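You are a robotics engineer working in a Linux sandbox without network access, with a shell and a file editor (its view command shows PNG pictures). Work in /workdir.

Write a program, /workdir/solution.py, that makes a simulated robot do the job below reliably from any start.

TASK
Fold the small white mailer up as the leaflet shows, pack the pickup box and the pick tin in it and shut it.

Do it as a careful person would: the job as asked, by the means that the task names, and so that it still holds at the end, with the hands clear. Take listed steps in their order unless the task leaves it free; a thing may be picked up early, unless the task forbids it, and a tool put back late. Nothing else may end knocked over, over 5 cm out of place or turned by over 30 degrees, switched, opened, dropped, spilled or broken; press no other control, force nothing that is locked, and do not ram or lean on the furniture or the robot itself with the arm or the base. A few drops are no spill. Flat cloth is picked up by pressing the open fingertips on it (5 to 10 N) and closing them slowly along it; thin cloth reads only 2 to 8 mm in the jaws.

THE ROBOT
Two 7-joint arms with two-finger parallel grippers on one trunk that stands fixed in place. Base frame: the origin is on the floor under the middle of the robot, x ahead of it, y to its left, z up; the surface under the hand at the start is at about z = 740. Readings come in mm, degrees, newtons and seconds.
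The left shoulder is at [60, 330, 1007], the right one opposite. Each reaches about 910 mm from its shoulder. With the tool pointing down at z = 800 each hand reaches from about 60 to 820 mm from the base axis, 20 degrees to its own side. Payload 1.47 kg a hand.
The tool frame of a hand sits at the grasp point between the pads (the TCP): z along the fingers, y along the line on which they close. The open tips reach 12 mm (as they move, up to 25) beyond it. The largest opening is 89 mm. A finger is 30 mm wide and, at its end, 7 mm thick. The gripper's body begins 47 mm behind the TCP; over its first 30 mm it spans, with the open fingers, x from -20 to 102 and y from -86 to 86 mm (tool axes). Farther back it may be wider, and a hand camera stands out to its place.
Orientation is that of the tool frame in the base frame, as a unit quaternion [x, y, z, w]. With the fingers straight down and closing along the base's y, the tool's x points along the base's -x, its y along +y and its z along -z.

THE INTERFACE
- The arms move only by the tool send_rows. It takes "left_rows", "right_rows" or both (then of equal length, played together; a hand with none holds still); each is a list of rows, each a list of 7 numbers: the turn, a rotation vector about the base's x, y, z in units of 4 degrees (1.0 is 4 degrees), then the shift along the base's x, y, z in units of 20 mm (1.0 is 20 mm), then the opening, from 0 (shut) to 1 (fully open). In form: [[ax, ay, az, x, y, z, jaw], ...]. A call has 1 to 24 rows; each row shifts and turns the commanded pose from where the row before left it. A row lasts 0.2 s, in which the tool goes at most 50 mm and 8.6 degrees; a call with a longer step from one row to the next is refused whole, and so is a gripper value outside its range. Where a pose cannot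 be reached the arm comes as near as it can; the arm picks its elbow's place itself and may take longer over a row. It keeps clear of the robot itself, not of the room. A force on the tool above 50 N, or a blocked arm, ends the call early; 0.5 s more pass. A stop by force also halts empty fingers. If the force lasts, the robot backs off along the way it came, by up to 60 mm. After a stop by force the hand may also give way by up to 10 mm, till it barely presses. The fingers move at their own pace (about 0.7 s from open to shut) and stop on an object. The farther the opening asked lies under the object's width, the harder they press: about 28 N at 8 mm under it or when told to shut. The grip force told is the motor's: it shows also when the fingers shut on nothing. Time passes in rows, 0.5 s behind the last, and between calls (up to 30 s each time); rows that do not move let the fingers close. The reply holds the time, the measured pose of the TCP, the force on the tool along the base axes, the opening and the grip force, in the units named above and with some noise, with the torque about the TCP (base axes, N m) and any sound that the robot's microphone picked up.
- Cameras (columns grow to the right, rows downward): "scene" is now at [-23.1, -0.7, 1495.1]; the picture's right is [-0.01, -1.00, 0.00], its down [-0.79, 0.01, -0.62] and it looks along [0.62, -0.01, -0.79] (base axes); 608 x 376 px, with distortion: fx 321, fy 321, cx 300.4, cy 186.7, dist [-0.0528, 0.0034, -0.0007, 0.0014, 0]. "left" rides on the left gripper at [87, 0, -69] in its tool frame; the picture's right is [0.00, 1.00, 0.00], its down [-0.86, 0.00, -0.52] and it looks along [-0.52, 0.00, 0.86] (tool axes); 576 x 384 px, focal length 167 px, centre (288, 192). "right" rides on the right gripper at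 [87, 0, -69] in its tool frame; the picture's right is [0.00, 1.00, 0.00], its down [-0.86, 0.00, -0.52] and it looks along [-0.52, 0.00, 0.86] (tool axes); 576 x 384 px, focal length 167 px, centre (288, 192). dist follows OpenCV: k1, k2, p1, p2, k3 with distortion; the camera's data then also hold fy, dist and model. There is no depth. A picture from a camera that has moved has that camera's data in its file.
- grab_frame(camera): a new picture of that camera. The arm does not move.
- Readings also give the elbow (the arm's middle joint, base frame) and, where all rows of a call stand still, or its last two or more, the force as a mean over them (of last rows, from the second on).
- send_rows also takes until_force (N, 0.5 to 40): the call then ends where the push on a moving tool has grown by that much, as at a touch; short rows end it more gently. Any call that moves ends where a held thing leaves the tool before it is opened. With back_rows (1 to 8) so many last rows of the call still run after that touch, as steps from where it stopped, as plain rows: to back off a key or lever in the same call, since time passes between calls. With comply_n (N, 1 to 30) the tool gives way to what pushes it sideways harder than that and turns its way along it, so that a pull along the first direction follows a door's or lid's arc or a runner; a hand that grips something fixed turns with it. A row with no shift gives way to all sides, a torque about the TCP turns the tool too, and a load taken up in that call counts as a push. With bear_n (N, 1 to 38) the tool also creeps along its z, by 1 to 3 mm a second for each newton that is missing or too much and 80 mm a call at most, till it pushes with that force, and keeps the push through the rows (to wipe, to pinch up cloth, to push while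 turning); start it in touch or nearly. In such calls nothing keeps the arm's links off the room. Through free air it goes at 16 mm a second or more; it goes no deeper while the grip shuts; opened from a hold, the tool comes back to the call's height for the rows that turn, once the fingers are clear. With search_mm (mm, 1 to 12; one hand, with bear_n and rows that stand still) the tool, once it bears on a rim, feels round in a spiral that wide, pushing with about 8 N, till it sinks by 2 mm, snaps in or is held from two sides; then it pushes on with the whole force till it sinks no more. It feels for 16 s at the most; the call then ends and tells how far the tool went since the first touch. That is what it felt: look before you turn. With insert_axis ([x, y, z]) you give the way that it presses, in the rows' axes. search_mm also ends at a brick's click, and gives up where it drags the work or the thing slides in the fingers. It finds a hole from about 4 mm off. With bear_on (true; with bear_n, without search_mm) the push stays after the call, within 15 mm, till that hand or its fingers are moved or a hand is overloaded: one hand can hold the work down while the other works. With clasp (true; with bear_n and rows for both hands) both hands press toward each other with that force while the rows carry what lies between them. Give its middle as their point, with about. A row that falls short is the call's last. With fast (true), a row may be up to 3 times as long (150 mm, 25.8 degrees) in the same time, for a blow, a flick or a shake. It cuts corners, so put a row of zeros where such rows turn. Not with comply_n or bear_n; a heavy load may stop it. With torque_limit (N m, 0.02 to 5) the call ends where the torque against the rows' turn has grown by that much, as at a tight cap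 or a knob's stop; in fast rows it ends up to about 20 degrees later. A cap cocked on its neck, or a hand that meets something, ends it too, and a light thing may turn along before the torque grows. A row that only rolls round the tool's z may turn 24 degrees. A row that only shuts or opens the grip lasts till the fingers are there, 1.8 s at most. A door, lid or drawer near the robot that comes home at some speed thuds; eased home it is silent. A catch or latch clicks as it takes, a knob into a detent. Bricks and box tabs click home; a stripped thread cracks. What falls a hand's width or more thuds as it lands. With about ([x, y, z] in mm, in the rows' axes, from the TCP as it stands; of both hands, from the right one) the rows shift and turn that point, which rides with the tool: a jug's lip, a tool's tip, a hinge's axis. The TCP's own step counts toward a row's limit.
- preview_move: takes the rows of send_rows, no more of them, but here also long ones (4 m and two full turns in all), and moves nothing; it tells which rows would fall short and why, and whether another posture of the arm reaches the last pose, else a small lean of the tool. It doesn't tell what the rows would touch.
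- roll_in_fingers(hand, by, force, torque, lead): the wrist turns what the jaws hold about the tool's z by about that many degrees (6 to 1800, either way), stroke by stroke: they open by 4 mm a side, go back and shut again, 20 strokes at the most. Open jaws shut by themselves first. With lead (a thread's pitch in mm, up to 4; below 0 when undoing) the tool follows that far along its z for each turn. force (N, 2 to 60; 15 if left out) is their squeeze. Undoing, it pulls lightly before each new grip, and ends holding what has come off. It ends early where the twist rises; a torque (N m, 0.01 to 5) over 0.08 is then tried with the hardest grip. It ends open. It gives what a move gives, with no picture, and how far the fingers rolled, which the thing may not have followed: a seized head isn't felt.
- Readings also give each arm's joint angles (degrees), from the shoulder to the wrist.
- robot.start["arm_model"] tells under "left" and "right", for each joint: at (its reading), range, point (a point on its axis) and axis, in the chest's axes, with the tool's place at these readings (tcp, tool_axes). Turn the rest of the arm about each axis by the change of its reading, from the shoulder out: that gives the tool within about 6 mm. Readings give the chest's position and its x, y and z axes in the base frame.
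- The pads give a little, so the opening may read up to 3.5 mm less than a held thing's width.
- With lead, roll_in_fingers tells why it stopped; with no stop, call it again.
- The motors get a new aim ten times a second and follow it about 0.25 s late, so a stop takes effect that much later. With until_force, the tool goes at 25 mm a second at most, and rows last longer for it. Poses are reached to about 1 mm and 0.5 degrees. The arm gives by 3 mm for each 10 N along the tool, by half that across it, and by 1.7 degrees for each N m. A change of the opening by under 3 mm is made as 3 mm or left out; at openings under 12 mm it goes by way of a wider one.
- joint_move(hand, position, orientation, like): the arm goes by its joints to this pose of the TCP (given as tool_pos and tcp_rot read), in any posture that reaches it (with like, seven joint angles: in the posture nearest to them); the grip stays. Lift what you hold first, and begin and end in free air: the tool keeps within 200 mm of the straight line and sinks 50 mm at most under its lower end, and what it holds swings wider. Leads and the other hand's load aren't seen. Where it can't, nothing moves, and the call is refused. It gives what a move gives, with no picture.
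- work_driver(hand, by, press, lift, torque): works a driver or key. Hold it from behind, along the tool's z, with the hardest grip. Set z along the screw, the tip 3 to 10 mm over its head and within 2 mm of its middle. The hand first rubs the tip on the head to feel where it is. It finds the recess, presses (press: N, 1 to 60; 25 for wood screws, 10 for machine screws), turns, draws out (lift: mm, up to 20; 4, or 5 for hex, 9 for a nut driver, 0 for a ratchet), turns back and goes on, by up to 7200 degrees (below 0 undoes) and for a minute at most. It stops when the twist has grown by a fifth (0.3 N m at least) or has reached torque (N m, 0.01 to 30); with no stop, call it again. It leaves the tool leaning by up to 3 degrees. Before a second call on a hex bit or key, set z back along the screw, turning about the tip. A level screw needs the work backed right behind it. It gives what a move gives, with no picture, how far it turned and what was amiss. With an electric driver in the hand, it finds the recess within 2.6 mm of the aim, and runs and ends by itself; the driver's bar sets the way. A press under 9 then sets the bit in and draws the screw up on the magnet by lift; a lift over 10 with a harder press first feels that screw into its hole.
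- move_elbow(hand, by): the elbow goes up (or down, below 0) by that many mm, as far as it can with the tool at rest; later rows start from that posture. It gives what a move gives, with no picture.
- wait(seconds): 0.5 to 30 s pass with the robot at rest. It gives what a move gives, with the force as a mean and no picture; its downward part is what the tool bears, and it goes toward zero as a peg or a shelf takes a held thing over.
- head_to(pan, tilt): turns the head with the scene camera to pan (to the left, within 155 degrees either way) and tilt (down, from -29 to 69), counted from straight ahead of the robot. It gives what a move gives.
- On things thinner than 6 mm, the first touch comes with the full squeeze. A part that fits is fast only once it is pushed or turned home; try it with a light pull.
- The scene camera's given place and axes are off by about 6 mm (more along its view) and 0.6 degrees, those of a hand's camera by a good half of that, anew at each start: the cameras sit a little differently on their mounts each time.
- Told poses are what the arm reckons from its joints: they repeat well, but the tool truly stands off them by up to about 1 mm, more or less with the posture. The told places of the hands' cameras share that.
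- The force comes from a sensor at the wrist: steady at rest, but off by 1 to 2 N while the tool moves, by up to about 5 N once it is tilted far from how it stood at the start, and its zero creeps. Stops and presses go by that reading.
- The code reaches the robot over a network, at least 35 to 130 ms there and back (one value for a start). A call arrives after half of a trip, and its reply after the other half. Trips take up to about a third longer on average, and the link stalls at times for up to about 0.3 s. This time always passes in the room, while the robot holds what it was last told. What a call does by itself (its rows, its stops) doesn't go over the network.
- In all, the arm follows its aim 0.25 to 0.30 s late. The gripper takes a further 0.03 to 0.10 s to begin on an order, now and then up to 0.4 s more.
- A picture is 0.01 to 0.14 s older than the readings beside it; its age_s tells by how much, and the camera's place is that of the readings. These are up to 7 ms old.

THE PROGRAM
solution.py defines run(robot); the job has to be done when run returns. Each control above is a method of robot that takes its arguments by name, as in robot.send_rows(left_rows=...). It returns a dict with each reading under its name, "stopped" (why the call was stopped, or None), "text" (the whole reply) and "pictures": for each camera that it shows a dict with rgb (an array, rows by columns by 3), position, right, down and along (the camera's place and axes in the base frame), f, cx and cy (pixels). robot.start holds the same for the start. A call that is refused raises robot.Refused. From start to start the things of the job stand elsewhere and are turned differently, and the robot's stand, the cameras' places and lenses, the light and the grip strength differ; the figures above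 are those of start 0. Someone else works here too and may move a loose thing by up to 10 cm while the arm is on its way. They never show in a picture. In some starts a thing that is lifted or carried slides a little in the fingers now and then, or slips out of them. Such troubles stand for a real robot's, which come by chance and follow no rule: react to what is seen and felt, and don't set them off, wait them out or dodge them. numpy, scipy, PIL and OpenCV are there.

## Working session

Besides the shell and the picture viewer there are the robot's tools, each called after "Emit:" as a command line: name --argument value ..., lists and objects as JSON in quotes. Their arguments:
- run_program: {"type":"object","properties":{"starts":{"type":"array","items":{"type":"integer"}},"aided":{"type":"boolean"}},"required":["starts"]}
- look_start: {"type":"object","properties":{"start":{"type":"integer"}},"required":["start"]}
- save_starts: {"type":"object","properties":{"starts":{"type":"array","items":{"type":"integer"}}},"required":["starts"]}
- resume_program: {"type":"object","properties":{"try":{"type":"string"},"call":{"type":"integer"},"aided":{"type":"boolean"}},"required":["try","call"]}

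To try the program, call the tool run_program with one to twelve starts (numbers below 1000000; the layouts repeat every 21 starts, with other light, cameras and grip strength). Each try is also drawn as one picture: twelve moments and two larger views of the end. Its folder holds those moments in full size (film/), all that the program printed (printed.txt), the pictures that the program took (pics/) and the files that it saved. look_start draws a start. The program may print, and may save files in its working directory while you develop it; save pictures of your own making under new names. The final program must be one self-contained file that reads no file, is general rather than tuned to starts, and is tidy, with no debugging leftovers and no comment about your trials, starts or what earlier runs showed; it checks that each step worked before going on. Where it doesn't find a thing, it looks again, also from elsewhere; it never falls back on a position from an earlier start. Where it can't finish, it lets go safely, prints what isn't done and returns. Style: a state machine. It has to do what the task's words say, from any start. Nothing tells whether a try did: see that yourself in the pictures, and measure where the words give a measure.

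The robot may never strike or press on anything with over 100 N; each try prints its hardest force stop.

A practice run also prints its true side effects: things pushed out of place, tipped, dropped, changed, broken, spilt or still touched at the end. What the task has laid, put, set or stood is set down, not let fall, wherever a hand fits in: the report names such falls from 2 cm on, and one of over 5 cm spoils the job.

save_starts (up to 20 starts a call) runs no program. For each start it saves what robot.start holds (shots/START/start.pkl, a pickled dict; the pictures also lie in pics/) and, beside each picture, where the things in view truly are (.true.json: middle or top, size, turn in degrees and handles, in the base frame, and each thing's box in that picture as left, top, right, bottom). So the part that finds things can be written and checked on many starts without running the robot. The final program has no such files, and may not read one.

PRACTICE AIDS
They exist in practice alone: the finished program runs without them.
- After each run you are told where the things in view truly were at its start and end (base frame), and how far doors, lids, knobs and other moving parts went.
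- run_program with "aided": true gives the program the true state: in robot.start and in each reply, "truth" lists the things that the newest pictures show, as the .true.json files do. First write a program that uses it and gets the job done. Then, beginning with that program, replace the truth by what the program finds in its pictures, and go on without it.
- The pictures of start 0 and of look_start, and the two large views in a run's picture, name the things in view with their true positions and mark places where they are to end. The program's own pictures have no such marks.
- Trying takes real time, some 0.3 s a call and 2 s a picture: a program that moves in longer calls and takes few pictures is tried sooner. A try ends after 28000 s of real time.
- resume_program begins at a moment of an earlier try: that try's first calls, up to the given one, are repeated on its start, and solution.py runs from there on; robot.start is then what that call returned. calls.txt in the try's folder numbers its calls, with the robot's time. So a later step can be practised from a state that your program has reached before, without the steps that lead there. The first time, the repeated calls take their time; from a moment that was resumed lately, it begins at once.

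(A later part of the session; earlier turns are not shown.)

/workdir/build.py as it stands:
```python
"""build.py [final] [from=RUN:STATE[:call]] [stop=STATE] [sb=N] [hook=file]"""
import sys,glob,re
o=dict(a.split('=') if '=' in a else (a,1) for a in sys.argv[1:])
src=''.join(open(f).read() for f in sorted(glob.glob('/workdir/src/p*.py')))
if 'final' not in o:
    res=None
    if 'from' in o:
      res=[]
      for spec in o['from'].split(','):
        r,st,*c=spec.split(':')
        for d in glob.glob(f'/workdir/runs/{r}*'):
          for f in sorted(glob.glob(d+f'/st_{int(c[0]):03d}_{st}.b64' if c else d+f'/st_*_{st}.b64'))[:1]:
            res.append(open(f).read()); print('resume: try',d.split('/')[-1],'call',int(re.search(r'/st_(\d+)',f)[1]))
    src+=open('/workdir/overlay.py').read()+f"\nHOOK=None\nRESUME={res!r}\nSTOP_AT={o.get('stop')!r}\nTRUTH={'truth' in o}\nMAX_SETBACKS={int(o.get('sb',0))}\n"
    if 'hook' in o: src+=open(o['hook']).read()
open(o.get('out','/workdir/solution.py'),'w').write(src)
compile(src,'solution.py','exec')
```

```bash
cd /workdir; sed -n 380,720p src/p5_job.py; cat overlay.py; cat mock.py
```

```text
            raise Setback("the mailer has been moved")
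        move(fingers(10, 6), fingers(10, -1.5, 8), fingers(-1, -1.5, 8))
        grip, route = fingers(-1, -1.5), [self.mailer.toward(slide.end, share) for share in np.linspace(0, 1, 15)[1:]]
        move(*({hand: self.carried(grip[hand], place) for hand in HANDS} for place in route))
        self.mailer = arms.frame = route[-1]
        move(fingers(5, 0), fingers(10, 70), fingers(10, 150))
        self.locate(*HANDS)
        require(self.mailer.distance(slide.end) < 12 and abs(wrap(self.mailer.yaw - slide.end.yaw)) < 5,
                "the mailer did not follow the fingers")
        return State.LIFT_LID if slide.end is self.layout.turned else self.state

    def carried(self, way, place):
        """Where a waypoint on the mailer gets to when the mailer moves to this place."""
        return Way(self.mailer.to_local(place.to_base(way.tip)), turn(Z, place.yaw - self.mailer.yaw) @ way.rot)

    def hold_for_back_wall(self):
        rot = upright(Y, -X, 35)
        self.arms.go(LEFT, Way((-40, 0, 110), rot, 0))
        self.arms.hold_down(LEFT, (-20, 0, CARD), rot, 18, (3, 0))

    def lift_lid(self):
        """Gets the jaws round the far edge and swings the lid up, which bends the back wall half way."""
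        arms = self.arms
        arms.move({LEFT: [Way((-60, 60, 150), upright(Y), 0)], RIGHT: [Way((200, -40, 150), upright(Y), 0)]})
        if self.make_room(self.locate(*HANDS)):
            return self.state
        self.hold_for_back_wall()
        self.locate(RIGHT)
        self.prise(RIGHT, vec(270, 0, 0), X, radius=180, jaw=70, lean=6, force=6, top=36)

        def radial(angle, radius):
            return vec(54 + radius * cosd(angle), 0, radius * sind(angle))

        arms.go(RIGHT, behind((295, 0, 60), X, 25, 70, step=40), behind((285, 0, 6), X, 25, 70, step=20),
                *(behind(radial(angle, 212), X, lean, 70, depth, 18)
                  for angle, depth, lean in ((4, 11, 25), (12, 20, 28), (24, 26, 33), (36, 29, 36))))
        arms.go(RIGHT, Way(jaw=0))
        require(1.5 < arms.width(RIGHT) < 6, "the flap is not in the jaws")
        self.folds.update(back=45, lid=10)
        self.loose.add("back")
        arms.go(RIGHT, *(Way(radial(angle, radius), upright(Y, X, lean), step=25) for angle, radius, lean in (
            (55, 181, 30), (70, 181, 18), (85, 181, 6), (100, 181, -5), (112, 181, -10), (95, 179, -3), (80, 178, 10),
            (62, 177, 28))))
        arms.go(RIGHT, Way(jaw=53), Way(radial(58, 235)), Way((260, 0, 150), upright(Y, X, 42), 0))
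        return State.BACK_WALL

    def back_wall(self):
        arms = self.arms
        if self.setbacks[self.state]:
            arms.go(RIGHT, Way((260, 0, 150), upright(Y, X, 42), 0))
            self.hold_for_back_wall()
        arms.go(RIGHT, Way((230, 0, 60)), behind((150, 0, 38), X, 42, step=40))
        self.crease(RIGHT, 1, 0, ((60, 42), (80, 42), (100, 42)), (163, 170, 176))
        self.folds.update({"back": 78, "lid": -25} | {("back ear", side): -30 for side in HANDS})
        arms.move({LEFT: [Way((-30, 0, 30)), Way((-135, 0, 70), upright(Y))],
                   RIGHT: [Way(), Way((200, 0, 110)), Way((220, 0, 270), upright(Y))]})
        return State.FRONT_WALL

    def front_wall(self):
        arms = self.arms
        self.park(LEFT, self.mailer.yaw + 90)
        arms.move({LEFT: [Way((-135, 28, 150), upright(Y), 0)], RIGHT: [Way((150, -20, 270), upright(Y), 0)]})
        views = self.locate(*HANDS)
        if self.make_room(views):
            return self.state
        arms.go(RIGHT, Way((15, 28, 270)), Way((15, 28, 100)))
        arms.hold_down(RIGHT, (20, 28, CARD), upright(Y), 23, (-6, 0))
        self.locate(LEFT)
        self.prise(LEFT, vec(-112.4, 28, 0), -X, radius=58.4, jaw=30, lean=9, force=11, top=48)
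        self.loose.add("front")
        arms.go(LEFT, Way((-145, -50, 35), upright(Y, -X, 45), 0), behind((-122, -50, 13), -X, 45, step=10))
        self.crease(LEFT, -1, -50, ((14, 45), (25, 45), (40, 45), (60, 42), (80, 42), (100, 42)), (163,))
        self.folds.update({"front": 85} | {("front ear", side): -25 for side in HANDS})
        arms.move({LEFT: [Way(), Way((-110, -50, 100), upright(Y), 40)],
                   RIGHT: [Way((10, 28, 60)), Way((10, 28, 270))]})
        return State.SQUARE_UP

    def grip_front_wall(self, hand, lean):
        """Pinches the front wall from above, which also sets it upright; gives the waypoint of the grip."""
        grip = Way(vec(-54, hand * 42, 22), upright(hand * Y, hand * Y, lean))
        self.arms.go(hand, Way(grip.tip - 8 * X - 85 * grip.rot[:, 2], grip.rot, 50), Way(grip.tip - 8 * X, step=20),
                     grip.but(jaw=0, rows=3))
        require(1.5 < self.arms.width(hand) < 6, "the front wall is not in the jaws")
        self.folds["front"] = 90
        return grip

    def leave_front_wall(self, hand):
        tip, rot, *_ = self.arms.aim(hand)
        self.arms.go(hand, Way(jaw=30), Way(rows=2), Way(tip - 70 * rot[:, 2], step=25))

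    def square_up(self):
        """Draws the mailer by its front wall to where it stands square before the robot."""
        arms, goal = self.arms, self.layout.square
        arms.move({LEFT: [Way((-110, 45, 150), upright(Y), 40)], RIGHT: [Way((150, -120, 270), upright(Y), 0)]})
        self.locate(*HANDS)
        grip = self.grip_front_wall(LEFT, 0)
        arms.go(LEFT, *(self.carried(grip, self.mailer.toward(goal, share)) for share in np.linspace(0, 1, 12)[1:]))
        self.mailer = arms.frame = goal
        self.leave_front_wall(LEFT)
        return State.RIGHT_EARS

    # ---- the ears and the side walls

    def look_from_both_sides(self):
        """Locates the mailer with both hands free, after moving aside whatever is in the way."""
        for _ in range(3):
            for hand in HANDS:
                self.park(hand)
            self.arms.move({hand: [self.lookout(hand)] for hand in HANDS})
            if not self.make_room(self.locate(*HANDS)):
                break

    def ears(self, side, following):
        arms = self.arms
        self.look_from_both_sides()
        self.steady(-side)
        self.locate(side)
        for end in (1, -1):
            arms.go(side, Way((end * 60, side * 190, 100), on_ear(side, end, 0).rot, 0),
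                    Way((end * 108, side * 185, 45)), Way((end * 108, side * 124, 30)),
                    *(on_ear(side, end, angle) for angle in (0, 30, 60, 90, 120, 145, 163)))
            arms.go(side, *(on_ear(side, end, angle, 20) for angle in (145, 120, 90, 65)),
                    Way((end * 25, side * 150, 45)), Way((0, side * 170, 100)))
        arms.move({side: [self.lookout(side)], -side: [Way((0, -side * 45, 60)), Way((0, -side * 90, 130))]})
        self.folds.update({"front": 81, "back": 73, ("front ear", side): 80, ("back ear", side): 80})
        views = self.locate(side)
        require(all(self.bare(views, {(ear, side): -10}) for ear in ("front ear", "back ear")), "an ear still stands out")
        return following

    def raise_side_wall(self, side):
        """Stands the side wall up and takes its top between the open jaws; the other hand holds the front wall."""
        arms = self.arms

        def at(w, z, lean=0, step=15):
            return at_side_wall(side, w, z, lean, step)

        def arc(angle, lean, radius=85):
            return at(88.2 + radius * cosd(angle), 1.5 + radius * sind(angle), lean)

        grip = self.grip_front_wall(-side, 20)
        self.locate(side)
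        # Ears that stand out would jam the wall, so they are pushed in once more.
        arms.go(side, Way((0, side * 150, 25), upright(side * Y), 36), Way((0, side * 84, 25), step=15),
                Way((0, side * 150, 40)), Way((0, side * 240, 130), upright(X), 0))
        # The mailer is tipped, so that the fingers get under the wall's edge.
        pivot, tipped = vec(0, -side * 88, 0), turn(side * X, 9)
        arms.move({side: [at(235, 110, 10, 40), at(230, 24, 34, 30), at(190, 22, 34)],
                   -side: [Way(pivot + tipped @ (grip.tip - pivot), tipped @ grip.rot)]})
        arms.move({side: [Way(), arc(15, 34), arc(30, 34), arc(45, 34), arc(60, 34), arc(75, 30), arc(90, 20, 88),
                          arc(100, 10, 92), at(62, 93)], -side: [grip.but(tip=grip.tip - 2 * Z, rows=3)]})
        arms.go(side, Way((0, side * 69, 93), upright(-X), 0))
        self.folds["outer", side] = 90
        self.loose.add(("outer", side))
        require(self.bare([self.view(NAME[side])], {("outer", side): 0}), "the side wall has not come up")
        arms.go(side, *(astride(side, 69, 93, 69 + jaw) for jaw in (12, 25, 38, 50)), astride(side, 52, 82, 102, step=10))

    def roll_inner_wall(self, side):
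        """Rolls the inner wall over the ears, lets its tabs drop into their slots and presses them home."""
        arms, heard = self.arms, self.arms.clicks
        arms.go(side, *(astride(side, *station) for station in (
            (45, 72, 98, 5), (43, 64, 94, 15), (43, 60, 90, 20), (42, 44, 90, 15), (47, 30, 90, 10), (54, 18, 90, 5),
            (58, 10, 90), (60, 8, 90))))
        arms.go(side, astride(side, 66, 8, 90), astride(side, 72, 8, 90).but(rows=2), astride(side, 77, 8, 90).but(rows=2))
        # The pinch brings the tabs over their slots, and the pads drag them in.
        arms.go(side, astride(side, 80, 12, 90).but(jaw=7.5, rows=3))
        require(7 < arms.width(side) < 13, "the side wall is not doubled between the jaws")
        for force in (18, 27, 35):
            if arms.clicks == heard:
                arms.push(side, -force * Z, np.zeros(3))
        arms.go(side, Way(arms.tip(side) - arms.give(side, 5 * Z), step=6))
        arms.go(side, Way(jaw=14, rows=2))
        arms.go(side, astride(side, 60, 9, 100).but(rows=2), astride(side, 60, 90, 100, step=25),
                Way((0, side * 80, 95), jaw=0))
        arms.hold_down(side, (0, side * 80, RIM), upright(-X), 20)
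        arms.go(side, Way((0, side * 80, 66), step=6), Way((0, side * 90, 110)))
        require(arms.clicks > heard, "the tabs did not click home")
        self.folds.update({"front": 90, "back": 90} | {(name, side): 90 for name in (
            "outer", "top", "inner", "front ear", "back ear")})
        self.loose -= {("outer", side)}

    def left_wall(self):
        arms = self.arms
        self.look_from_both_sides()
        self.raise_side_wall(LEFT)

        # The right hand draws its two ears together, which stands both end walls upright.
        def brace(u, z, jaw, step=40):
            return jaws_at((u, -86, z), upright(-Y), jaw, step)

        self.leave_front_wall(RIGHT)
        arms.go(RIGHT, self.lookout(RIGHT).but(jaw=88))
        self.locate(RIGHT)
        arms.go(RIGHT, brace(3, 80, 88), brace(3, 68, 88), brace(2, 52, 88, 5))
        arms.go(RIGHT, brace(1, 50, 80), brace(0, 48, 72), brace(-1, 47, 64), brace(-2, 46, 56), brace(-3, 45, 50),
                Way(rows=2))
        self.roll_inner_wall(LEFT)
        arms.go(RIGHT, Way((0, -86, 75)), Way((0, -140, 130), jaw=0))
        return State.RIGHT_WALL

    def right_wall(self):
        self.look_from_both_sides()
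        self.raise_side_wall(RIGHT)
        self.roll_inner_wall(RIGHT)
        self.leave_front_wall(LEFT)
        self.folds["lid"], self.loose = -17, {"lid"}
        return State.PACK_BOX

    # ---- packing

    def pack(self, item, v):
        """Sets an item down in the mailer, lengthwise from front to back; gives the hand that did."""
        arms = self.arms
        hand = self.pick(item)
        arms.go(hand, Way((0, 0, 100), step=25), holding=True)
        arms.frame = self.mailer
        arms.go(hand, Way((0, hand * 170, 100), upright(heading(hand * -160))), Way((2, v, 100), upright(-X)),
                Way(rows=2), holding=True)
        self.locate(hand)
        arms.go(hand, Way((2, v, 78), upright(-X)), holding=True)
        self.set_down(hand, item, (2, v, CARD))
        return hand

    def packed(self, hand, item):
        """Draws the hand out and looks whether the item lies in the mailer."""
        self.arms.go(hand, Way(vec(*self.arms.aim(hand).tip[:2], 110), step=25), Way((0, 0, 130), jaw=OPEN), Way(rows=2))
        view = self.locate(hand)[0]
        floor = view.covering(self.mailer.to_base(rectangle(-52, 52, -79, 79) + 20 * Z)) > 0
        require(np.sum(view.marked(item.mark) & floor) > 0.02 * floor.sum(), f"the {item.name} is not in the mailer")
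        del self.items[item]
        self.arms.go(hand, Way((0, hand * 150, 150), jaw=0))

    def pack_box(self):
        hand = self.pack(BOX, 15)
        self.arms.go(hand, Way((2, -22, 47), jaw=0, rows=3), Way((2, -22, 9), step=15), Way((2, 15, 9), step=8),
                     Way((2, 7, 12)))
        self.packed(hand, BOX)
        return State.PACK_TIN

    def pack_tin(self):
        self.packed(self.pack(TIN, -16), TIN)
        return State.WINGS

    # ---- the lid

    def fold_wing(self, side):
        """Sweeps a wing round with the front pad and squeezes it against the lid."""
        def at(w, depth, opening, step=15):
            return beside_lid(side, 92, w, depth, opening, step=step)

        arc = [at(77.2 + 38 * cosd(a) + 1.5 * sind(a), 38 * sind(a) - 1.5 * cosd(a) - lag, 56)
               for a, lag in ((0, 8), (25, 7), (50, 7), (75, 7), (95, 3), (115, 0))]
        self.arms.go(side, at(150, -14, 20, 40), at(114, -14, 20), *arc, at(48, 33, 54), at(44, 24, 36))
        self.arms.go(side, at(44, 17, 22).but(rows=2), at(44, 6.5, 8).but(jaw=0, rows=3))
        require(5.5 < self.arms.width(side) < 12, "the wing is not folded in the jaws")

    def leave_wing(self, side):
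        """Lets the wing spring back slowly, and draws it on to a right angle."""
        self.arms.go(side, *(beside_lid(side, 92, *station) for station in (
            (46, 28, 38), (46, 45, 58), (47, 56, 70), (48, 38, 70, 40), (62, 40, 70, 40, 5), (62, 40, 70, 40),
            (54, 60, 70, 40), (150, 60, 70, 10, 30))))
        self.folds["wing", side] = 92

    def wings(self):
        arms = self.arms
        for hand in HANDS:
            self.park(hand, -90)
        arms.move({hand: [Way((0, hand * 135, 130), upright(-hand * Y), 0)] for hand in HANDS})
        self.locate(*HANDS)
        tilt = 90 - self.folds["lid"]
        arms.move({LEFT: [beside_lid(LEFT, tilt, 170, 20, 40, step=40)],
                   RIGHT: [beside_lid(RIGHT, 92, 190, -14, 20, step=40)]})

        def pinch(angle):
            return beside_lid(LEFT, angle, 62, 1.5, 3, step=40).but(jaw=0)

        arms.go(LEFT, beside_lid(LEFT, tilt, 62, 20, 40, step=30), pinch(tilt).but(rows=3))
        require(1.5 < arms.width(LEFT) < 5.5, "the lid is not in the jaws")

        # The lid is stood upright, and the mailer is drawn to where the left hand can reach over it.
        goal = Place(min(self.mailer.x, max(self.edge + 62, 480)), float(np.clip(self.mailer.y, 10, 40)))
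        arms.move({LEFT: [pinch((tilt + 92) / 2), pinch(92), self.carried(pinch(92), goal).but(step=15)],
< truncated lines 282-318 >
..., Way(stop.tip + 2 * X, step=10))
        arms.go(LEFT, *(over_crease(*station) for station in ((80, 110), (65, 110), (50, 113), (40, 115), (32, 116),
                                                              (26, 116), (21, 115))))
        arms.go(LEFT, on_top(16, -27), on_top(10, -13), on_top(4, 4), on_top(0, 12), on_top(-4, 12).but(rows=3))
        arms.go(LEFT, on_top(10, 12), on_top(40, 12, 20), Way((0, 150, 170), upright(-Y)))
        arms.go(RIGHT, Way(stop.tip + (20, -40, 20)), Way(stop.tip + (10, -170, 100)))
        self.folds.update(lid=90, flap=90)
        for hand in HANDS:
            self.park(hand)
        arms.move({hand: [self.lookout(hand)] for hand in HANDS})
        require(self.bare(self.locate(*HANDS), {"lid": 50, "flap": 30}), "the lid sprang open")
        for hand in HANDS:
            self.park(hand)
        return State.DONE


def run(robot):
    Job(robot).run()


# ================================================================ DEVELOPMENT OVERLAY
import base64, pickle, sys, traceback, zlib
np.set_printoptions(precision=1, suppress=True, linewidth=250)
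SHORT = {'front wall': 'F', 'back wall': 'B', 'lid': 'L', 'tuck flap': 'T'}
for _s in ('left', 'right'):
    for _n, _k in (('front ear', 'fe'), ('back ear', 'be'), ('lid wing', 'w'), ('outer wall', 'o'), ('wall top', 't'), ('inner wall', 'i')):
        SHORT[f'{_s} {_n}'] = _s[0] + _k


def f3(v):
    return ','.join('%.1f' % x for x in v)


class Proxy:
    def __init__(self, robot, start, n):
        self.r, self.start, self.n, self.Refused = robot, start, n, robot.Refused
        self.T, self.A, self.job, self.fresh, self.t = {}, {}, None, set(), 0
        self.note(start)

    def log(self, *a):
        with open('log.txt', 'a') as f:
            print(*a, file=f)

    def note(self, r):
        out = []
        self.t = r.get('time_s', self.t)
        if r.get('truth'):
            self.fresh = set()
        for t in r.get('truth') or []:
            name = t['name'].replace('small white mailer ', '')
            self.fresh.add(name)
            if 'now' in t:
                k = SHORT.get(name, name)
                if abs(self.A.get(k, 0) - t['now']) > 0.7:
                    out.append('%s=%.0f' % (k, t['now']))
                    self.A[k] = t['now']
            elif name in ('small white mailer', 'pickup box', 'pick tin'):
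                v = vec(*t['centre'], wrap(t['yaw'] + 90 * (name[0] == 's')), t.get('tilt', 0))
                if name not in self.T or np.abs(v - self.T[name]).max() > 0.5:
                    out.append('%s@%s' % ({'s': 'M'}.get(name[0], name[-3:]), ','.join('%.0f' % x for x in v)))
                self.T[name] = v
        return ' '.join(out)

    def true_place(self, name='small white mailer'):
        v = self.T.get(name)
        return None if v is None else Place(v[0], v[1], v[3])

    def __getattr__(self, name):
        def call(**kw):
            where = [f'{f.name}:{f.lineno}' for f in traceback.extract_stack()[:-1] if f.name in Job.__dict__ and f.name not in ('run', 'step', 'view')]
            try:
                r = getattr(self.r, name)(**kw)
            except self.Refused as e:
                self.log('REFUSED', name, where, e)
                self.n += 1
                raise
            self.n += 1
            tr = self.note(r)
            o = [self.n, '%.1f' % self.t, '>'.join(where[-2:]), kw.get('camera') or {'send_rows': ''}.get(name, name)]
            if name != 'grab_frame' and self.job:
                fr = self.job.arms.frame
                for h in ('left', 'right'):
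                    if f'{h}_rows' in kw or kw.get('hand') == h or np.linalg.norm(r[h + '_contact_force']) > 4:
                        R = Rotation.from_quat(r[h + '_tcp_rot']).as_matrix()
                        o.append('|%s %s F%s w%.1f' % (h[0].upper() if f'{h}_rows' in kw else h[0], f3(fr.to_local(r[h + '_tool_pos'] + TIP * R[:, 2])),
                                                       f3(np.array(r[h + '_contact_force']) @ fr.axes), r[h + '_width']))
                extra = [l for l in r['text'].split('\n') if not l.startswith(('time_s', 'left_', 'right_', 'chest', 'stops so far', 'head pan', 'left joints', 'right joints'))]
                if extra:
                    tr += ' >> ' + ' | '.join(extra).replace('; the commanded pose is now the measured one', '')[:170]
            self.log(*o, '#', tr)
            with open('rec.pkl', 'ab') as f:
                pickle.dump((self.n, name, kw, {k: v for k, v in r.items() if k != 'pictures'}), f)
            if name == 'grab_frame' and self.job:
                with open('frames.pkl', 'ab') as f:
                    j = self.job
                    pickle.dump(dict(n=self.n, camera=kw['camera'], pic=r['pictures'][kw['camera']], mounts=dict(j.mounts), edge=j.edge,
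                                     mailer=j.mailer and tuple(j.mailer), folds=dict(j.folds), loose=set(j.loose), T=dict(self.T), A=dict(self.A),
                                     fresh=set(self.fresh), where=where), f)
            return r
        return call


def plain(v):
    if isinstance(v, Place): return ('@P', tuple(map(float, v)))
    if isinstance(v, Item): return ('@I', v.name)
    if isinstance(v, State): return ('@S', v.name)
    if isinstance(v, (Layout, Chart)): return ('@O', type(v).__name__, plain({k: x for k, x in v.__dict__.items() if k not in ('x', 'y', 'points', 'free')}))
    if isinstance(v, Counter): return ('@C', [(plain(k), x) for k, x in v.items()])
    if isinstance(v, dict): return ('@D', [(plain(k), plain(x)) for k, x in v.items()])
    if isinstance(v, np.ndarray): return ('@A', v.tolist(), str(v.dtype))
    if isinstance(v, (list, tuple, set)): return ('@' + type(v).__name__, [plain(x) for x in v])
    if isinstance(v, np.generic): return v.item()
    return v


def rich(v):
    if not isinstance(v, tuple): return v
    k = v[0]
    if k == '@P': return Place(*v[1])
    if k == '@I': return BOX if v[1] == BOX.name else TIN
    if k == '@S': return State[v[1]]
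    if k == '@C': return Counter({rich(a): b for a, b in v[1]})
    if k == '@D': return {rich(a): rich(b) for a, b in v[1]}
    if k == '@A': return np.array(v[1], v[2])
    if k == '@O':
        o = object.__new__(globals()[v[1]])
        o.__dict__.update(rich(v[2]))
        if v[1] == 'Layout':
            o.chart = Chart((o.edge + 15, o.edge + 520), (-680, 680), 4)
            o.free = cv2.distanceTransform(1 - o.taken, cv2.DIST_L2, 5) * o.chart.cell
        return o
    return {'@list': list, '@tuple': tuple, '@set': set}[k](rich(x) for x in v[1])


class DevJob(Job):
    def step(self):
        P = self.robot
        d = dict(n=P.n, A=P.A, T=P.T, start={k: v for k, v in P.start.items() if k not in ('pictures', 'truth')},
                 job={k: v for k, v in self.__dict__.items() if k not in ('robot', 'arms')},
                 arms={k: v for k, v in self.arms.__dict__.items() if k not in ('robot', 'chains', 'reply')},
                 reply={k: v for k, v in self.arms.reply.items() if k not in ('pictures', 'truth')})
        with open('st_%03d_%s.b64' % (P.n, self.state.name), 'w') as f:
            f.write(base64.b64encode(zlib.compress(pickle.dumps(plain(d)))).decode())
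        P.log('=====', self.state.name, 'after call', P.n, ' '.join('%s=%.0f' % kv for kv in P.A.items() if abs(kv[1]) > 1))
        if self.state.name == STOP_AT or sum(self.setbacks.values()) > MAX_SETBACKS:
            print('stop before', self.state.name, 'call', P.n, 't', P.t, ' '.join('%s=%.0f' % kv for kv in P.A.items() if abs(kv[1]) > 1))
            raise SystemExit
        try:
            if HOOK: HOOK(self)
            return super().step()
        except (Setback, P.Refused) as e:
            P.log('!!!!! SETBACK', e)
            print('call', P.n, end=' ')
            raise

    def locate(self, *a, **k):
        old = self.mailer
        P = self.robot
        try:
            r = super().locate(*a, **k)
        except Setback:
            if not TRUTH: raise
            P.log('   locate FAILED')
            r = [self.view(NAME[h]) for h in a]
        t = P.true_place()
        if t:
            e = lambda p: f3([*t.to_local(vec(p.x, p.y, TABLE))[:2], wrap(p.yaw - t.yaw)])
            P.log('   locate: err', e(self.mailer), 'before', e(old), '' if 'small white mailer' in P.fresh else '(stale)')
            if TRUTH and (t.distance(self.mailer) > 3 or abs(wrap(t.yaw - self.mailer.yaw)) > 1.5):
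                self.mailer = self.arms.frame = t
                P.log('   locate REPLACED')
        return r


_fit = fit


def fit(views, faces, tint, place, *a, **k):
    r = _fit(views, faces, tint, place, *a, **k)
    with open('log.txt', 'a') as f:
        print('   fit', [v.camera for v in views], len(faces), f3(r[0]), 'share %.2f' % r[1], file=f)
    return r


def run(robot):
    if RESUME:
        ds = [rich(pickle.loads(zlib.decompress(base64.b64decode(r)))) for r in RESUME]
        d = min(ds, key=lambda d: sum(np.abs(np.subtract(d['reply'][k], robot.start[k])).sum() for k in ('left_tool_pos', 'right_tool_pos')))
        P = Proxy(robot, d['start'], d['n'])
        P.A, P.T = d['A'], d['T']
        job = DevJob(P)
        job.__dict__.update(d['job'])
        job.arms.__dict__.update(d['arms'])
        job.arms.reply = d['reply']
    else:
        P = Proxy(robot, robot.start, 0)
        job = DevJob(P)
    P.job = job
    try:
        job.run()
    except SystemExit:
        pass
    print('end t', P.t, 'calls', P.n, ' '.join('%s=%.0f' % kv for kv in P.A.items()))
"""kinematic mock: python errors, reach, joint limits, arm-arm distance"""
import os,sys,glob,pickle,json,traceback
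src=''.join(open(f).read() for f in sorted(glob.glob('/workdir/src/p*.py')))
open('/tmp/mock_src.py','w').write(src)
exec(compile(src,'/tmp/mock_src.py','exec'))
np.set_printoptions(precision=0,suppress=True,linewidth=200)
def load(s):
    st=pickle.load(open(f'/workdir/shots/{s}/start.pkl','rb')); T={}
    for f in glob.glob(f'/workdir/shots/{s}/pics/*.true.json'):
        for t in json.load(open(f))['things']: T[t['name']]=t
    return st,T
def seg(p,q,r,s):
    a=np.linspace(p,q,8)[:,None]; b=np.linspace(r,s,8)[None]
    return np.linalg.norm(a-b,axis=2).min()
class Mock:
    class Refused(Exception): pass
    def __init__(s,st):
        s.start=st; s.ch={h:Chain(st,h) for h in HANDS}; s.q={h:np.array(st[NAME[h]+'_joint angles']) for h in HANDS}
        s.p={h:np.array(st[NAME[h]+'_tool_pos']) for h in HANDS}; s.R={h:Rotation.from_quat(st[NAME[h]+'_tcp_rot']).as_matrix() for h in HANDS}
        s.w={h:89 for h in HANDS}; s.t=0; s.bad={}; s.calls=0; s.pics=0; s.trace=[]
    def where(s): return '>'.join([f'{f.name}:{f.lineno}' for f in traceback.extract_stack() if f.name in Job.__dict__ and f.name not in('run','step')][:2])
    def flag(s,k,v):
        k=(s.where(),k); s.bad[k]=max(s.bad.get(k,0),v)
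    def ik(s,h):
        c=s.ch[h]; q=s.q[h].copy()
        for k in range(25):
            at,R,P,A=c.forward(q); e=np.r_[(s.p[h]-at)/300,cv2.Rodrigues(s.R[h]@R.T)[0].ravel()]
            if np.abs(e).max()<1e-3: break
            J=np.vstack([np.cross(A,at-P).T/300,A.T]); d=J.T@np.linalg.solve(J@J.T+1e-3*np.eye(6),e)
            q=np.clip(q+np.degrees(d*min(1,.3/np.abs(d).max())),c.range[:,0],c.range[:,1])
        err=np.linalg.norm(e)*300
        if err>3:
            s.flag(NAME[h]+' reach',err)
            if VERB: print('     reach',s.where(),NAME[h],q,'%.0f'%err)
        if np.abs(q-s.q[h]).max()>28: s.flag(NAME[h]+' jump',np.abs(q-s.q[h]).max())
        s.q[h]=q
    def reply(s):
        r=dict(stopped=None,text='',time_s=s.t); s.calls+=1
        for h in HANDS:
            n=NAME[h]; r.update({n+'_tool_pos':s.p[h].tolist(),n+'_tcp_rot':Rotation.from_matrix(s.R[h]).as_quat().tolist(),n+'_contact_force':[0,0,0],n+'_moment':[0,0,0],n+'_width':s.w[h],n+'_joint angles':s.q[h].tolist()})
        return r
    def gap(s):
        L={}
        for h in HANDS:
            at,R,P,A=s.ch[h].forward(s.q[h]); L[h]=[(P[1],P[3],55),(P[3],P[5],50),(P[5],at-160*R[:,2],45),(at-160*R[:,2],at-70*R[:,2],42),(at+R@vec(30,0,-85),at+R@vec(95,0,-85),16)]
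        g=min(seg(a[0],a[1],b[0],b[1])-a[2]-b[2] for a in L[1] for b in L[-1])
        if g<10: s.flag('arms close (10-gap)',10-g)
    def send_rows(s,left_rows=None,right_rows=None,**o):
        rows={LEFT:left_rows,RIGHT:right_rows}; n=len(left_rows or right_rows); assert n<=24
        if left_rows and right_rows: assert len(left_rows)==len(right_rows)
        for k in range(n):
            for h in HANDS:
                if rows[h]:
                    r=np.array(rows[h][k])
                    if np.linalg.norm(r[3:6])*20>50 or np.linalg.norm(r[:3])*4>8.6: s.flag('LONG ROW',np.linalg.norm(r[3:6])*20)
                    s.p[h]=s.p[h]+r[3:6]*20; s.R[h]=cv2.Rodrigues(np.radians(r[:3]*4))[0]@s.R[h]; s.w[h]=r[6]*89; s.ik(h)
            s.gap(); s.trace.append((s.where(),{h:(s.p[h].copy(),s.R[h].copy(),s.w[h]) for h in HANDS}))
        s.t+=.2*n+.6
        if VERB and os.environ.get('J'): print('  ',s.where(),*[s.q[h] for h in HANDS if rows[h]])
        return s.reply()
    def joint_move(s,hand,position,orientation,like):
        h=LEFT if hand=='left' else RIGHT; s.t+=1+np.abs(s.q[h]-like).max()/45; s.p[h]=np.array(position); s.R[h]=Rotation.from_quat(orientation).as_matrix(); s.q[h]=np.array(like); s.ik(h)
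        if VERB: print('   joint_move',hand,s.where(),s.q[h])
        return s.reply()
    def head_to(s,**k): return s.reply()
    def grab_frame(s,camera): s.pics+=1; return dict(pictures={camera:s.start['pictures']['scene']})
def require(c,m):
    if not c and ('room' in m): print('   REQ',m)
VERB=len(sys.argv)==2
class MJob(Job):
    def view(s,c):
        s.robot.pics+=1
        if not hasattr(s,'v'): s.v=View('scene',s.robot.start['pictures']['scene'],s.mounts)
        return s.v
    def locate(s,*h,**k): s.robot.pics+=len(h); s.arms.frame=s.mailer; return [s.v]
    def bare(s,*a): return True
    def find(s,item,views):
        return s.items.get(item) or Place(*T[item.name]['centre'][:2],T[item.name]['yaw']*(item is BOX))
    def step(s):
        if VERB: print(s.state.name,'t %.0f'%s.robot.t)
        return super().step()
    def set_down(s,h,item,pt):
        if s.state.value<State.PACK_BOX.value: print('   moved',item.name,'in',s.state.name,'to',np.array(s.arms.frame))
        return super().set_down(h,item,pt)
def fit(views,faces,tint,place,calibrate=False,**k):
    if len(faces)>30: m=T['small white mailer']; return Place(*m['centre'][:2],wrap(m['yaw']+90)),1
    return place,1
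View.share_of=lambda *a:1
if __name__=='__main__':
  for s in map(int,sys.argv[1:]) if len(sys.argv)>1 else range(21):
    st,T=load(s); r=Mock(st); j=MJob(r); j.run()
    print('start',s,'edge',j.edge,'turned',np.array(j.layout.turned),'square',np.array(j.layout.square),'t %.0f calls %d pics %d'%(r.t,r.calls,r.pics))
    for k,v in r.bad.items(): print('     ',*k,'%.0f'%v)
```

```bash
cd /workdir; sed -n 652,716p src/p5_job.py; cat lg.py
```

```text
        def pinch(angle):
            return beside_lid(LEFT, angle, 62, 1.5, 3, step=40).but(jaw=0)

        arms.go(LEFT, beside_lid(LEFT, tilt, 62, 20, 40, step=30), pinch(tilt).but(rows=3))
        require(1.5 < arms.width(LEFT) < 5.5, "the lid is not in the jaws")

        # The lid is stood upright, and the mailer is drawn to where the left hand can reach over it.
        goal = Place(min(self.mailer.x, max(self.edge + 62, 480)), float(np.clip(self.mailer.y, 10, 40)))
        arms.move({LEFT: [pinch((tilt + 92) / 2), pinch(92), self.carried(pinch(92), goal).but(step=15)],
                   RIGHT: [Way(), Way(), self.carried(arms.aim(RIGHT), goal)]})
        self.mailer = arms.frame = goal
        self.folds["lid"] = -2
        self.fold_wing(RIGHT)
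        arms.go(LEFT, beside_lid(LEFT, 92, 62, 20, 40), beside_lid(LEFT, 92, 150, 20, 40, step=40))
        self.fold_wing(LEFT)
        self.leave_wing(LEFT)
        return State.SHUT_LID

    def shut_lid(self):
        arms = self.arms

        def rear_pad(fold, clear, slope, step=15):
            point = on_flap(92, fold, 37, clear)
            return spanning(point, point - 40 * backward(slope), step)

        def front_pad(fold, clear, slope):
            point = on_flap(92, fold, 33, clear)
            return spanning(point + 50 * backward(slope), point, 15)

        def on_top(tilt, slope, step=6):
            point = on_lid(tilt, 78, 0, -1.5)
            return spanning(point, point - 36 * backward(slope), step)

        # While the right hand keeps the lid up, the left creases the flap and takes it over.
        first = rear_pad(0, 20, 0, 40)
        arms.go(LEFT, Way(first.tip + (-40, 170, 0)), first.but(tip=first.tip + 120 * Y), first,
                *(rear_pad(*station) for station in ((0, 3, 0), (15, 0, 0), (30, 0, 0), (50, 0, 0), (70, 0, 0),
                                                     (85, 0, -8), (104, 0, -15))))
        arms.go(LEFT, rear_pad(75, 0, 0), rear_pad(50, 5, 5), rear_pad(40, 14, 8))
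        arms.go(LEFT, front_pad(45, 12, 8), front_pad(60, 4, 8), front_pad(80, 0, 8), front_pad(95, 0, 8),
                over_crease(92, 108))
        self.leave_wing(RIGHT)

        # The right hand backs the mailer up as the left brings the lid down and the flap in behind the front wall.
        stop = against(vec(55.5, 0, 38), X, tool(vec(-0.55, 1.1, -1), X))
        arms.go(RIGHT, stop.but(tip=stop.tip + (30, -150, 60)), Way(stop.tip + 20 * X), Way(stop.tip + 2 * X, step=10))
        arms.go(LEFT, *(over_crease(*station) for station in ((80, 110), (65, 110), (50, 113), (40, 115), (32, 116),
                                                              (26, 116), (21, 115))))
        arms.go(LEFT, on_top(16, -27), on_top(10, -13), on_top(4, 4), on_top(0, 12), on_top(-4, 12).but(rows=3))
        arms.go(LEFT, on_top(10, 12), on_top(40, 12, 20), Way((0, 150, 170), upright(-Y)))
        arms.go(RIGHT, Way(stop.tip + (20, -40, 20)), Way(stop.tip + (10, -170, 100)))
        self.folds.update(lid=90, flap=90)
        for hand in HANDS:
            self.park(hand)
        arms.move({hand: [self.lookout(hand)] for hand in HANDS})
        require(self.bare(self.locate(*HANDS), {"lid": 50, "flap": 30}), "the lid sprang open")
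        for hand in HANDS:
            self.park(hand)
        return State.DONE


def run(robot):
    Job(robot).run()
"""lg.py RUN [from_call [to_call]] [-v] : condensed log"""
import sys,glob,re
a=[x for x in sys.argv[1:] if x!='-v']; verbose='-v' in sys.argv
for d in sorted(glob.glob(f'/workdir/runs/{a[0]}*')):
    print('#####',d.split('/')[-1]); lo=a[1] if len(a)>1 else '0'; hi=a[2] if len(a)>2 else '9999'; n=0; on=False
    for l in open(d+'/log.txt'):
        l=l.rstrip(); m=re.match(r'(\d+) [\d.]+ ',l)
        if m: n=int(m[1])
        if not on and (n>=int(lo) if lo.isdigit() else l.startswith('===== '+lo)): on=True
        elif on and (n>int(hi) if hi.isdigit() else l.startswith('===== '+hi)): print(l[:200]); break
        if not on: continue
        l=re.sub(r'^(\d+) [\d.]+ ',r'\1 ',l); l=re.sub(r'locate:\d+>','',l); l=re.sub(r'(-?\d+\.\d)(?=[, ])',lambda m:'%.0f'%float(m[1]) if 'err' not in l and 'w'+m[1] not in l else m[1],l)
        l=l.replace(',741,',',').replace(' w0.0','').replace('(the readings are from after the stop)','').replace('the force on the tool changed by as much as was asked; the commanded pose now lies on the row\'s li','touch')
        if not verbose:
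            if m and l.endswith('#') : continue
            if l.startswith('   fit'):
                if ' 34 ' in l: print('   fit',l[-4:],end='')
                continue
            l=re.sub(r'\|[lr] \S+ (F\S+)( w\S+)?',r'|h\1',l)
        print(l[:200])
```

```bash
cd /workdir; time python3 mock.py 2>&1 | cut -c1-150 | head -150
```

```text
The mailer is folded, packed and shut.
start 0 edge 392 turned [502  15 -65] square [500. -15.   0.] t 526 calls 241 pics 48
      front_wall:1182>crease:964 arms close (10-gap) 37
      front_wall:1182>crease:967 arms close (10-gap) 44
      front_wall:1182>crease:969 arms close (10-gap) 30
      ears:1229 right jump 29
      ears:1232 right jump 38
      ears:1229 left jump 39
      ears:1232 left jump 43
      pack_box:1343>pack:1323 right reach 13
      shut_lid:1422 arms close (10-gap) 9
      shut_lid:1424>leave_wing:1368 arms close (10-gap) 7
The mailer is folded, packed and shut.
start 1 edge 482 turned [592 -60 -65] square [ 542. -120.    0.] t 533 calls 240 pics 48
      lift_lid:1154 right reach 20
      back_wall:1162 right reach 12
      front_wall:1179>prise:951 arms close (10-gap) 24
      front_wall:1179>prise:954 arms close (10-gap) 23
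      front_wall:1179>prise:957 arms close (10-gap) 6
      front_wall:1182>crease:964 arms close (10-gap) 54
      front_wall:1182>crease:967 arms close (10-gap) 61
      front_wall:1182>crease:969 arms close (10-gap) 47
      pack_box:1343>pack:1323 right reach 67
      wings:1376>park:926 right reach 51
      shut_lid:1422 arms close (10-gap) 9
      shut_lid:1424>leave_wing:1368 arms close (10-gap) 7
   moved pickup box in TURN_BLANK to [595. 308. -78.]
The mailer is folded, packed and shut.
start 2 edge 388 turned [498  60 -65] square [500.   0.   0.] t 561 calls 255 pics 52
      front_wall:1182>crease:964 arms close (10-gap) 35
      front_wall:1182>crease:967 arms close (10-gap) 42
      front_wall:1182>crease:969 arms close (10-gap) 28
      ears:1229 left jump 32
      pack_box:1343>pack:1323 right reach 3
      shut_lid:1422 arms close (10-gap) 9
      shut_lid:1424>leave_wing:1368 arms close (10-gap) 7
   moved pickup box in TURN_BLANK to [ 591.  368. -113.]
The mailer is folded, packed and shut.
start 3 edge 436 turned [546 120 -65] square [500.  60.   0.] t 553 calls 254 pics 52
      front_wall:1176 right reach 150
      front_wall:1177 right reach 467
      front_wall:1184 right reach 474
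      ears:1229 right jump 46
      ears:1232 right jump 51
      ears:1232 left jump 35
      right_wall:1311>look_from_both_sides:1218 left reach 16
      pack_tin:1350>pack:1323 left reach 13
      shut_lid:1422 arms close (10-gap) 9
      shut_lid:1424>leave_wing:1368 arms close (10-gap) 7
The mailer is folded, packed and shut.
start 4 edge 340 turned [450 -15 -65] square [480. -75.   0.] t 526 calls 244 pics 54
      back_wall:1165 left jump 47
      front_wall:1181 left jump 29
      front_wall:1182>crease:964 arms close (10-gap) 26
      front_wall:1182>crease:964 left jump 28
      front_wall:1182>crease:967 arms close (10-gap) 31
      front_wall:1182>crease:969 left jump 38
      front_wall:1182>crease:969 arms close (10-gap) 21
      front_wall:1184 left jump 31
      ears:1232 right jump 38
      ears:1229 left jump 43
      ears:1232 left jump 48
      right_wall:1313>roll_inner_wall:1270 right reach 7
      pack_box:1343>pack:1323 right reach 14
      wings:1376>park:926 right reach 9
      shut_lid:1422 arms close (10-gap) 9
      shut_lid:1424>leave_wing:1368 arms close (10-gap) 7
The mailer is folded, packed and shut.
start 5 edge 428 turned [538  60 -65] square [500.   0.   0.] t 540 calls 245 pics 54
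      front_wall:1182>crease:964 arms close (10-gap) 39
      front_wall:1182>crease:967 arms close (10-gap) 46
      front_wall:1182>crease:969 arms close (10-gap) 31
      ears:1229 left jump 41
      ears:1232 left jump 48
      pack_box:1343>pack:1323 right reach 3
      shut_lid:1422 arms close (10-gap) 9
      shut_lid:1424>leave_wing:1368 arms close (10-gap) 7
   moved pickup box in TURN_BLANK to [659. 276. -84.]
The mailer is folded, packed and shut.
start 6 edge 424 turned [534  30 -65] square [500.   0.   0.] t 566 calls 259 pics 58
      front_wall:1182>crease:964 arms close (10-gap) 38
      front_wall:1182>crease:967 arms close (10-gap) 45
      front_wall:1182>crease:969 arms close (10-gap) 31
      right_wall:1311>look_from_both_sides:1218 left reach 11
      pack_box:1343>pack:1323 right reach 3
      pack_tin:1350>pack:1323 left reach 4
      shut_lid:1422 arms close (10-gap) 9
      shut_lid:1424>leave_wing:1368 arms close (10-gap) 7
The mailer is folded, packed and shut.
start 7 edge 442 turned [552   0 -65] square [502.   0.   0.] t 533 calls 241 pics 48
      front_wall:1179>prise:951 arms close (10-gap) 7
      front_wall:1179>prise:954 arms close (10-gap) 6
      front_wall:1182>crease:964 arms close (10-gap) 44
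      front_wall:1182>crease:967 arms close (10-gap) 51
      front_wall:1182>crease:969 arms close (10-gap) 37
      front_wall:1182>crease:969 left jump 36
      front_wall:1184 left jump 30
      ears:1229 left jump 41
      pack_tin:1350>pack:1323 left reach 4
      shut_lid:1422 arms close (10-gap) 9
      shut_lid:1424>leave_wing:1368 arms close (10-gap) 7
The mailer is folded, packed and shut.
start 8 edge 332 turned [445 -30 -65] square [472. -30.   0.] t 533 calls 241 pics 48
      lift_lid:1137>hold_for_back_wall:1128 left jump 29
      back_wall:1165 left jump 47
      front_wall:1179>prise:954 arms close (10-gap) 1
      front_wall:1181 left jump 31
      front_wall:1182>crease:964 arms close (10-gap) 28
      front_wall:1182>crease:967 arms close (10-gap) 33
      front_wall:1182>crease:969 arms close (10-gap) 23
      front_wall:1184 left jump 36
      ears:1232 right jump 37
      ears:1232 left jump 37
      pack_box:1343>pack:1323 right reach 7
      wings:1376>park:926 right reach 3
      shut_lid:1422 arms close (10-gap) 9
      shut_lid:1424>leave_wing:1368 arms close (10-gap) 7
   moved pickup box in TURN_BLANK to [ 607.  292. -111.]
The mailer is folded, packed and shut.
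start 9 edge 424 turned [534  30 -65] square [500.   0.   0.] t 553 calls 254 pics 52
      front_wall:1179>prise:951 arms close (10-gap) 0
      front_wall:1182>crease:964 arms close (10-gap) 39
      front_wall:1182>crease:967 arms close (10-gap) 47
      front_wall:1182>crease:969 arms close (10-gap) 32
      ears:1229 left jump 42
      ears:1232 left jump 56
      pack_box:1343>pack:1323 right reach 3
      shut_lid:1422 arms close (10-gap) 9
      shut_lid:1424>leave_wing:1368 arms close (10-gap) 7
   moved pick tin in TURN_BLANK to [ 607. -380.  135.]
The mailer is folded, packed and shut.
start 10 edge 428 turned [538 -60 -65] square [500. -60.   0.] t 568 calls 255 pics 52
      front_wall:1179>prise:951 arms close (10-gap) 11
      front_wall:1179>prise:954 arms close (10-gap) 10
      front_wall:1181 left jump 29
      front_wall:1182>crease:964 arms close (10-gap) 46
      front_wall:1182>crease:967 arms close (10-gap) 53
      front_wall:1182>crease:969 arms close (10-gap) 40
      front_wall:1184 left jump 42
      ears:1232 right jump 41
      pack_box:1343>pack:1323 right reach 17
      wings:1376>park:926 right reach 12
      shut_lid:1422 arms close (10-gap) 9
      shut_lid:1424>leave_wing:1368 arms close (10-gap) 7
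   moved pick tin in TURN_BLANK to [ 511. -276.  135.]
The mailer is folded, packed and shut.
start 11 edge 324 turned [445  45 -65] square [464.  45.   0.] t 558 calls 255 pics 52
      back_wall:1165 left jump 29
      front_wall:1182>crease:964 arms close (10-gap) 27
      front_wall:1182>crease:967 arms close (10-gap) 33
real	1m4.145s
user	1m3.930s
sys	0m0.292s
```

```bash
cd /workdir; python3 build.py from=055:PACK_TIN truth
```

```text
resume: try 055_start0 call 219
```

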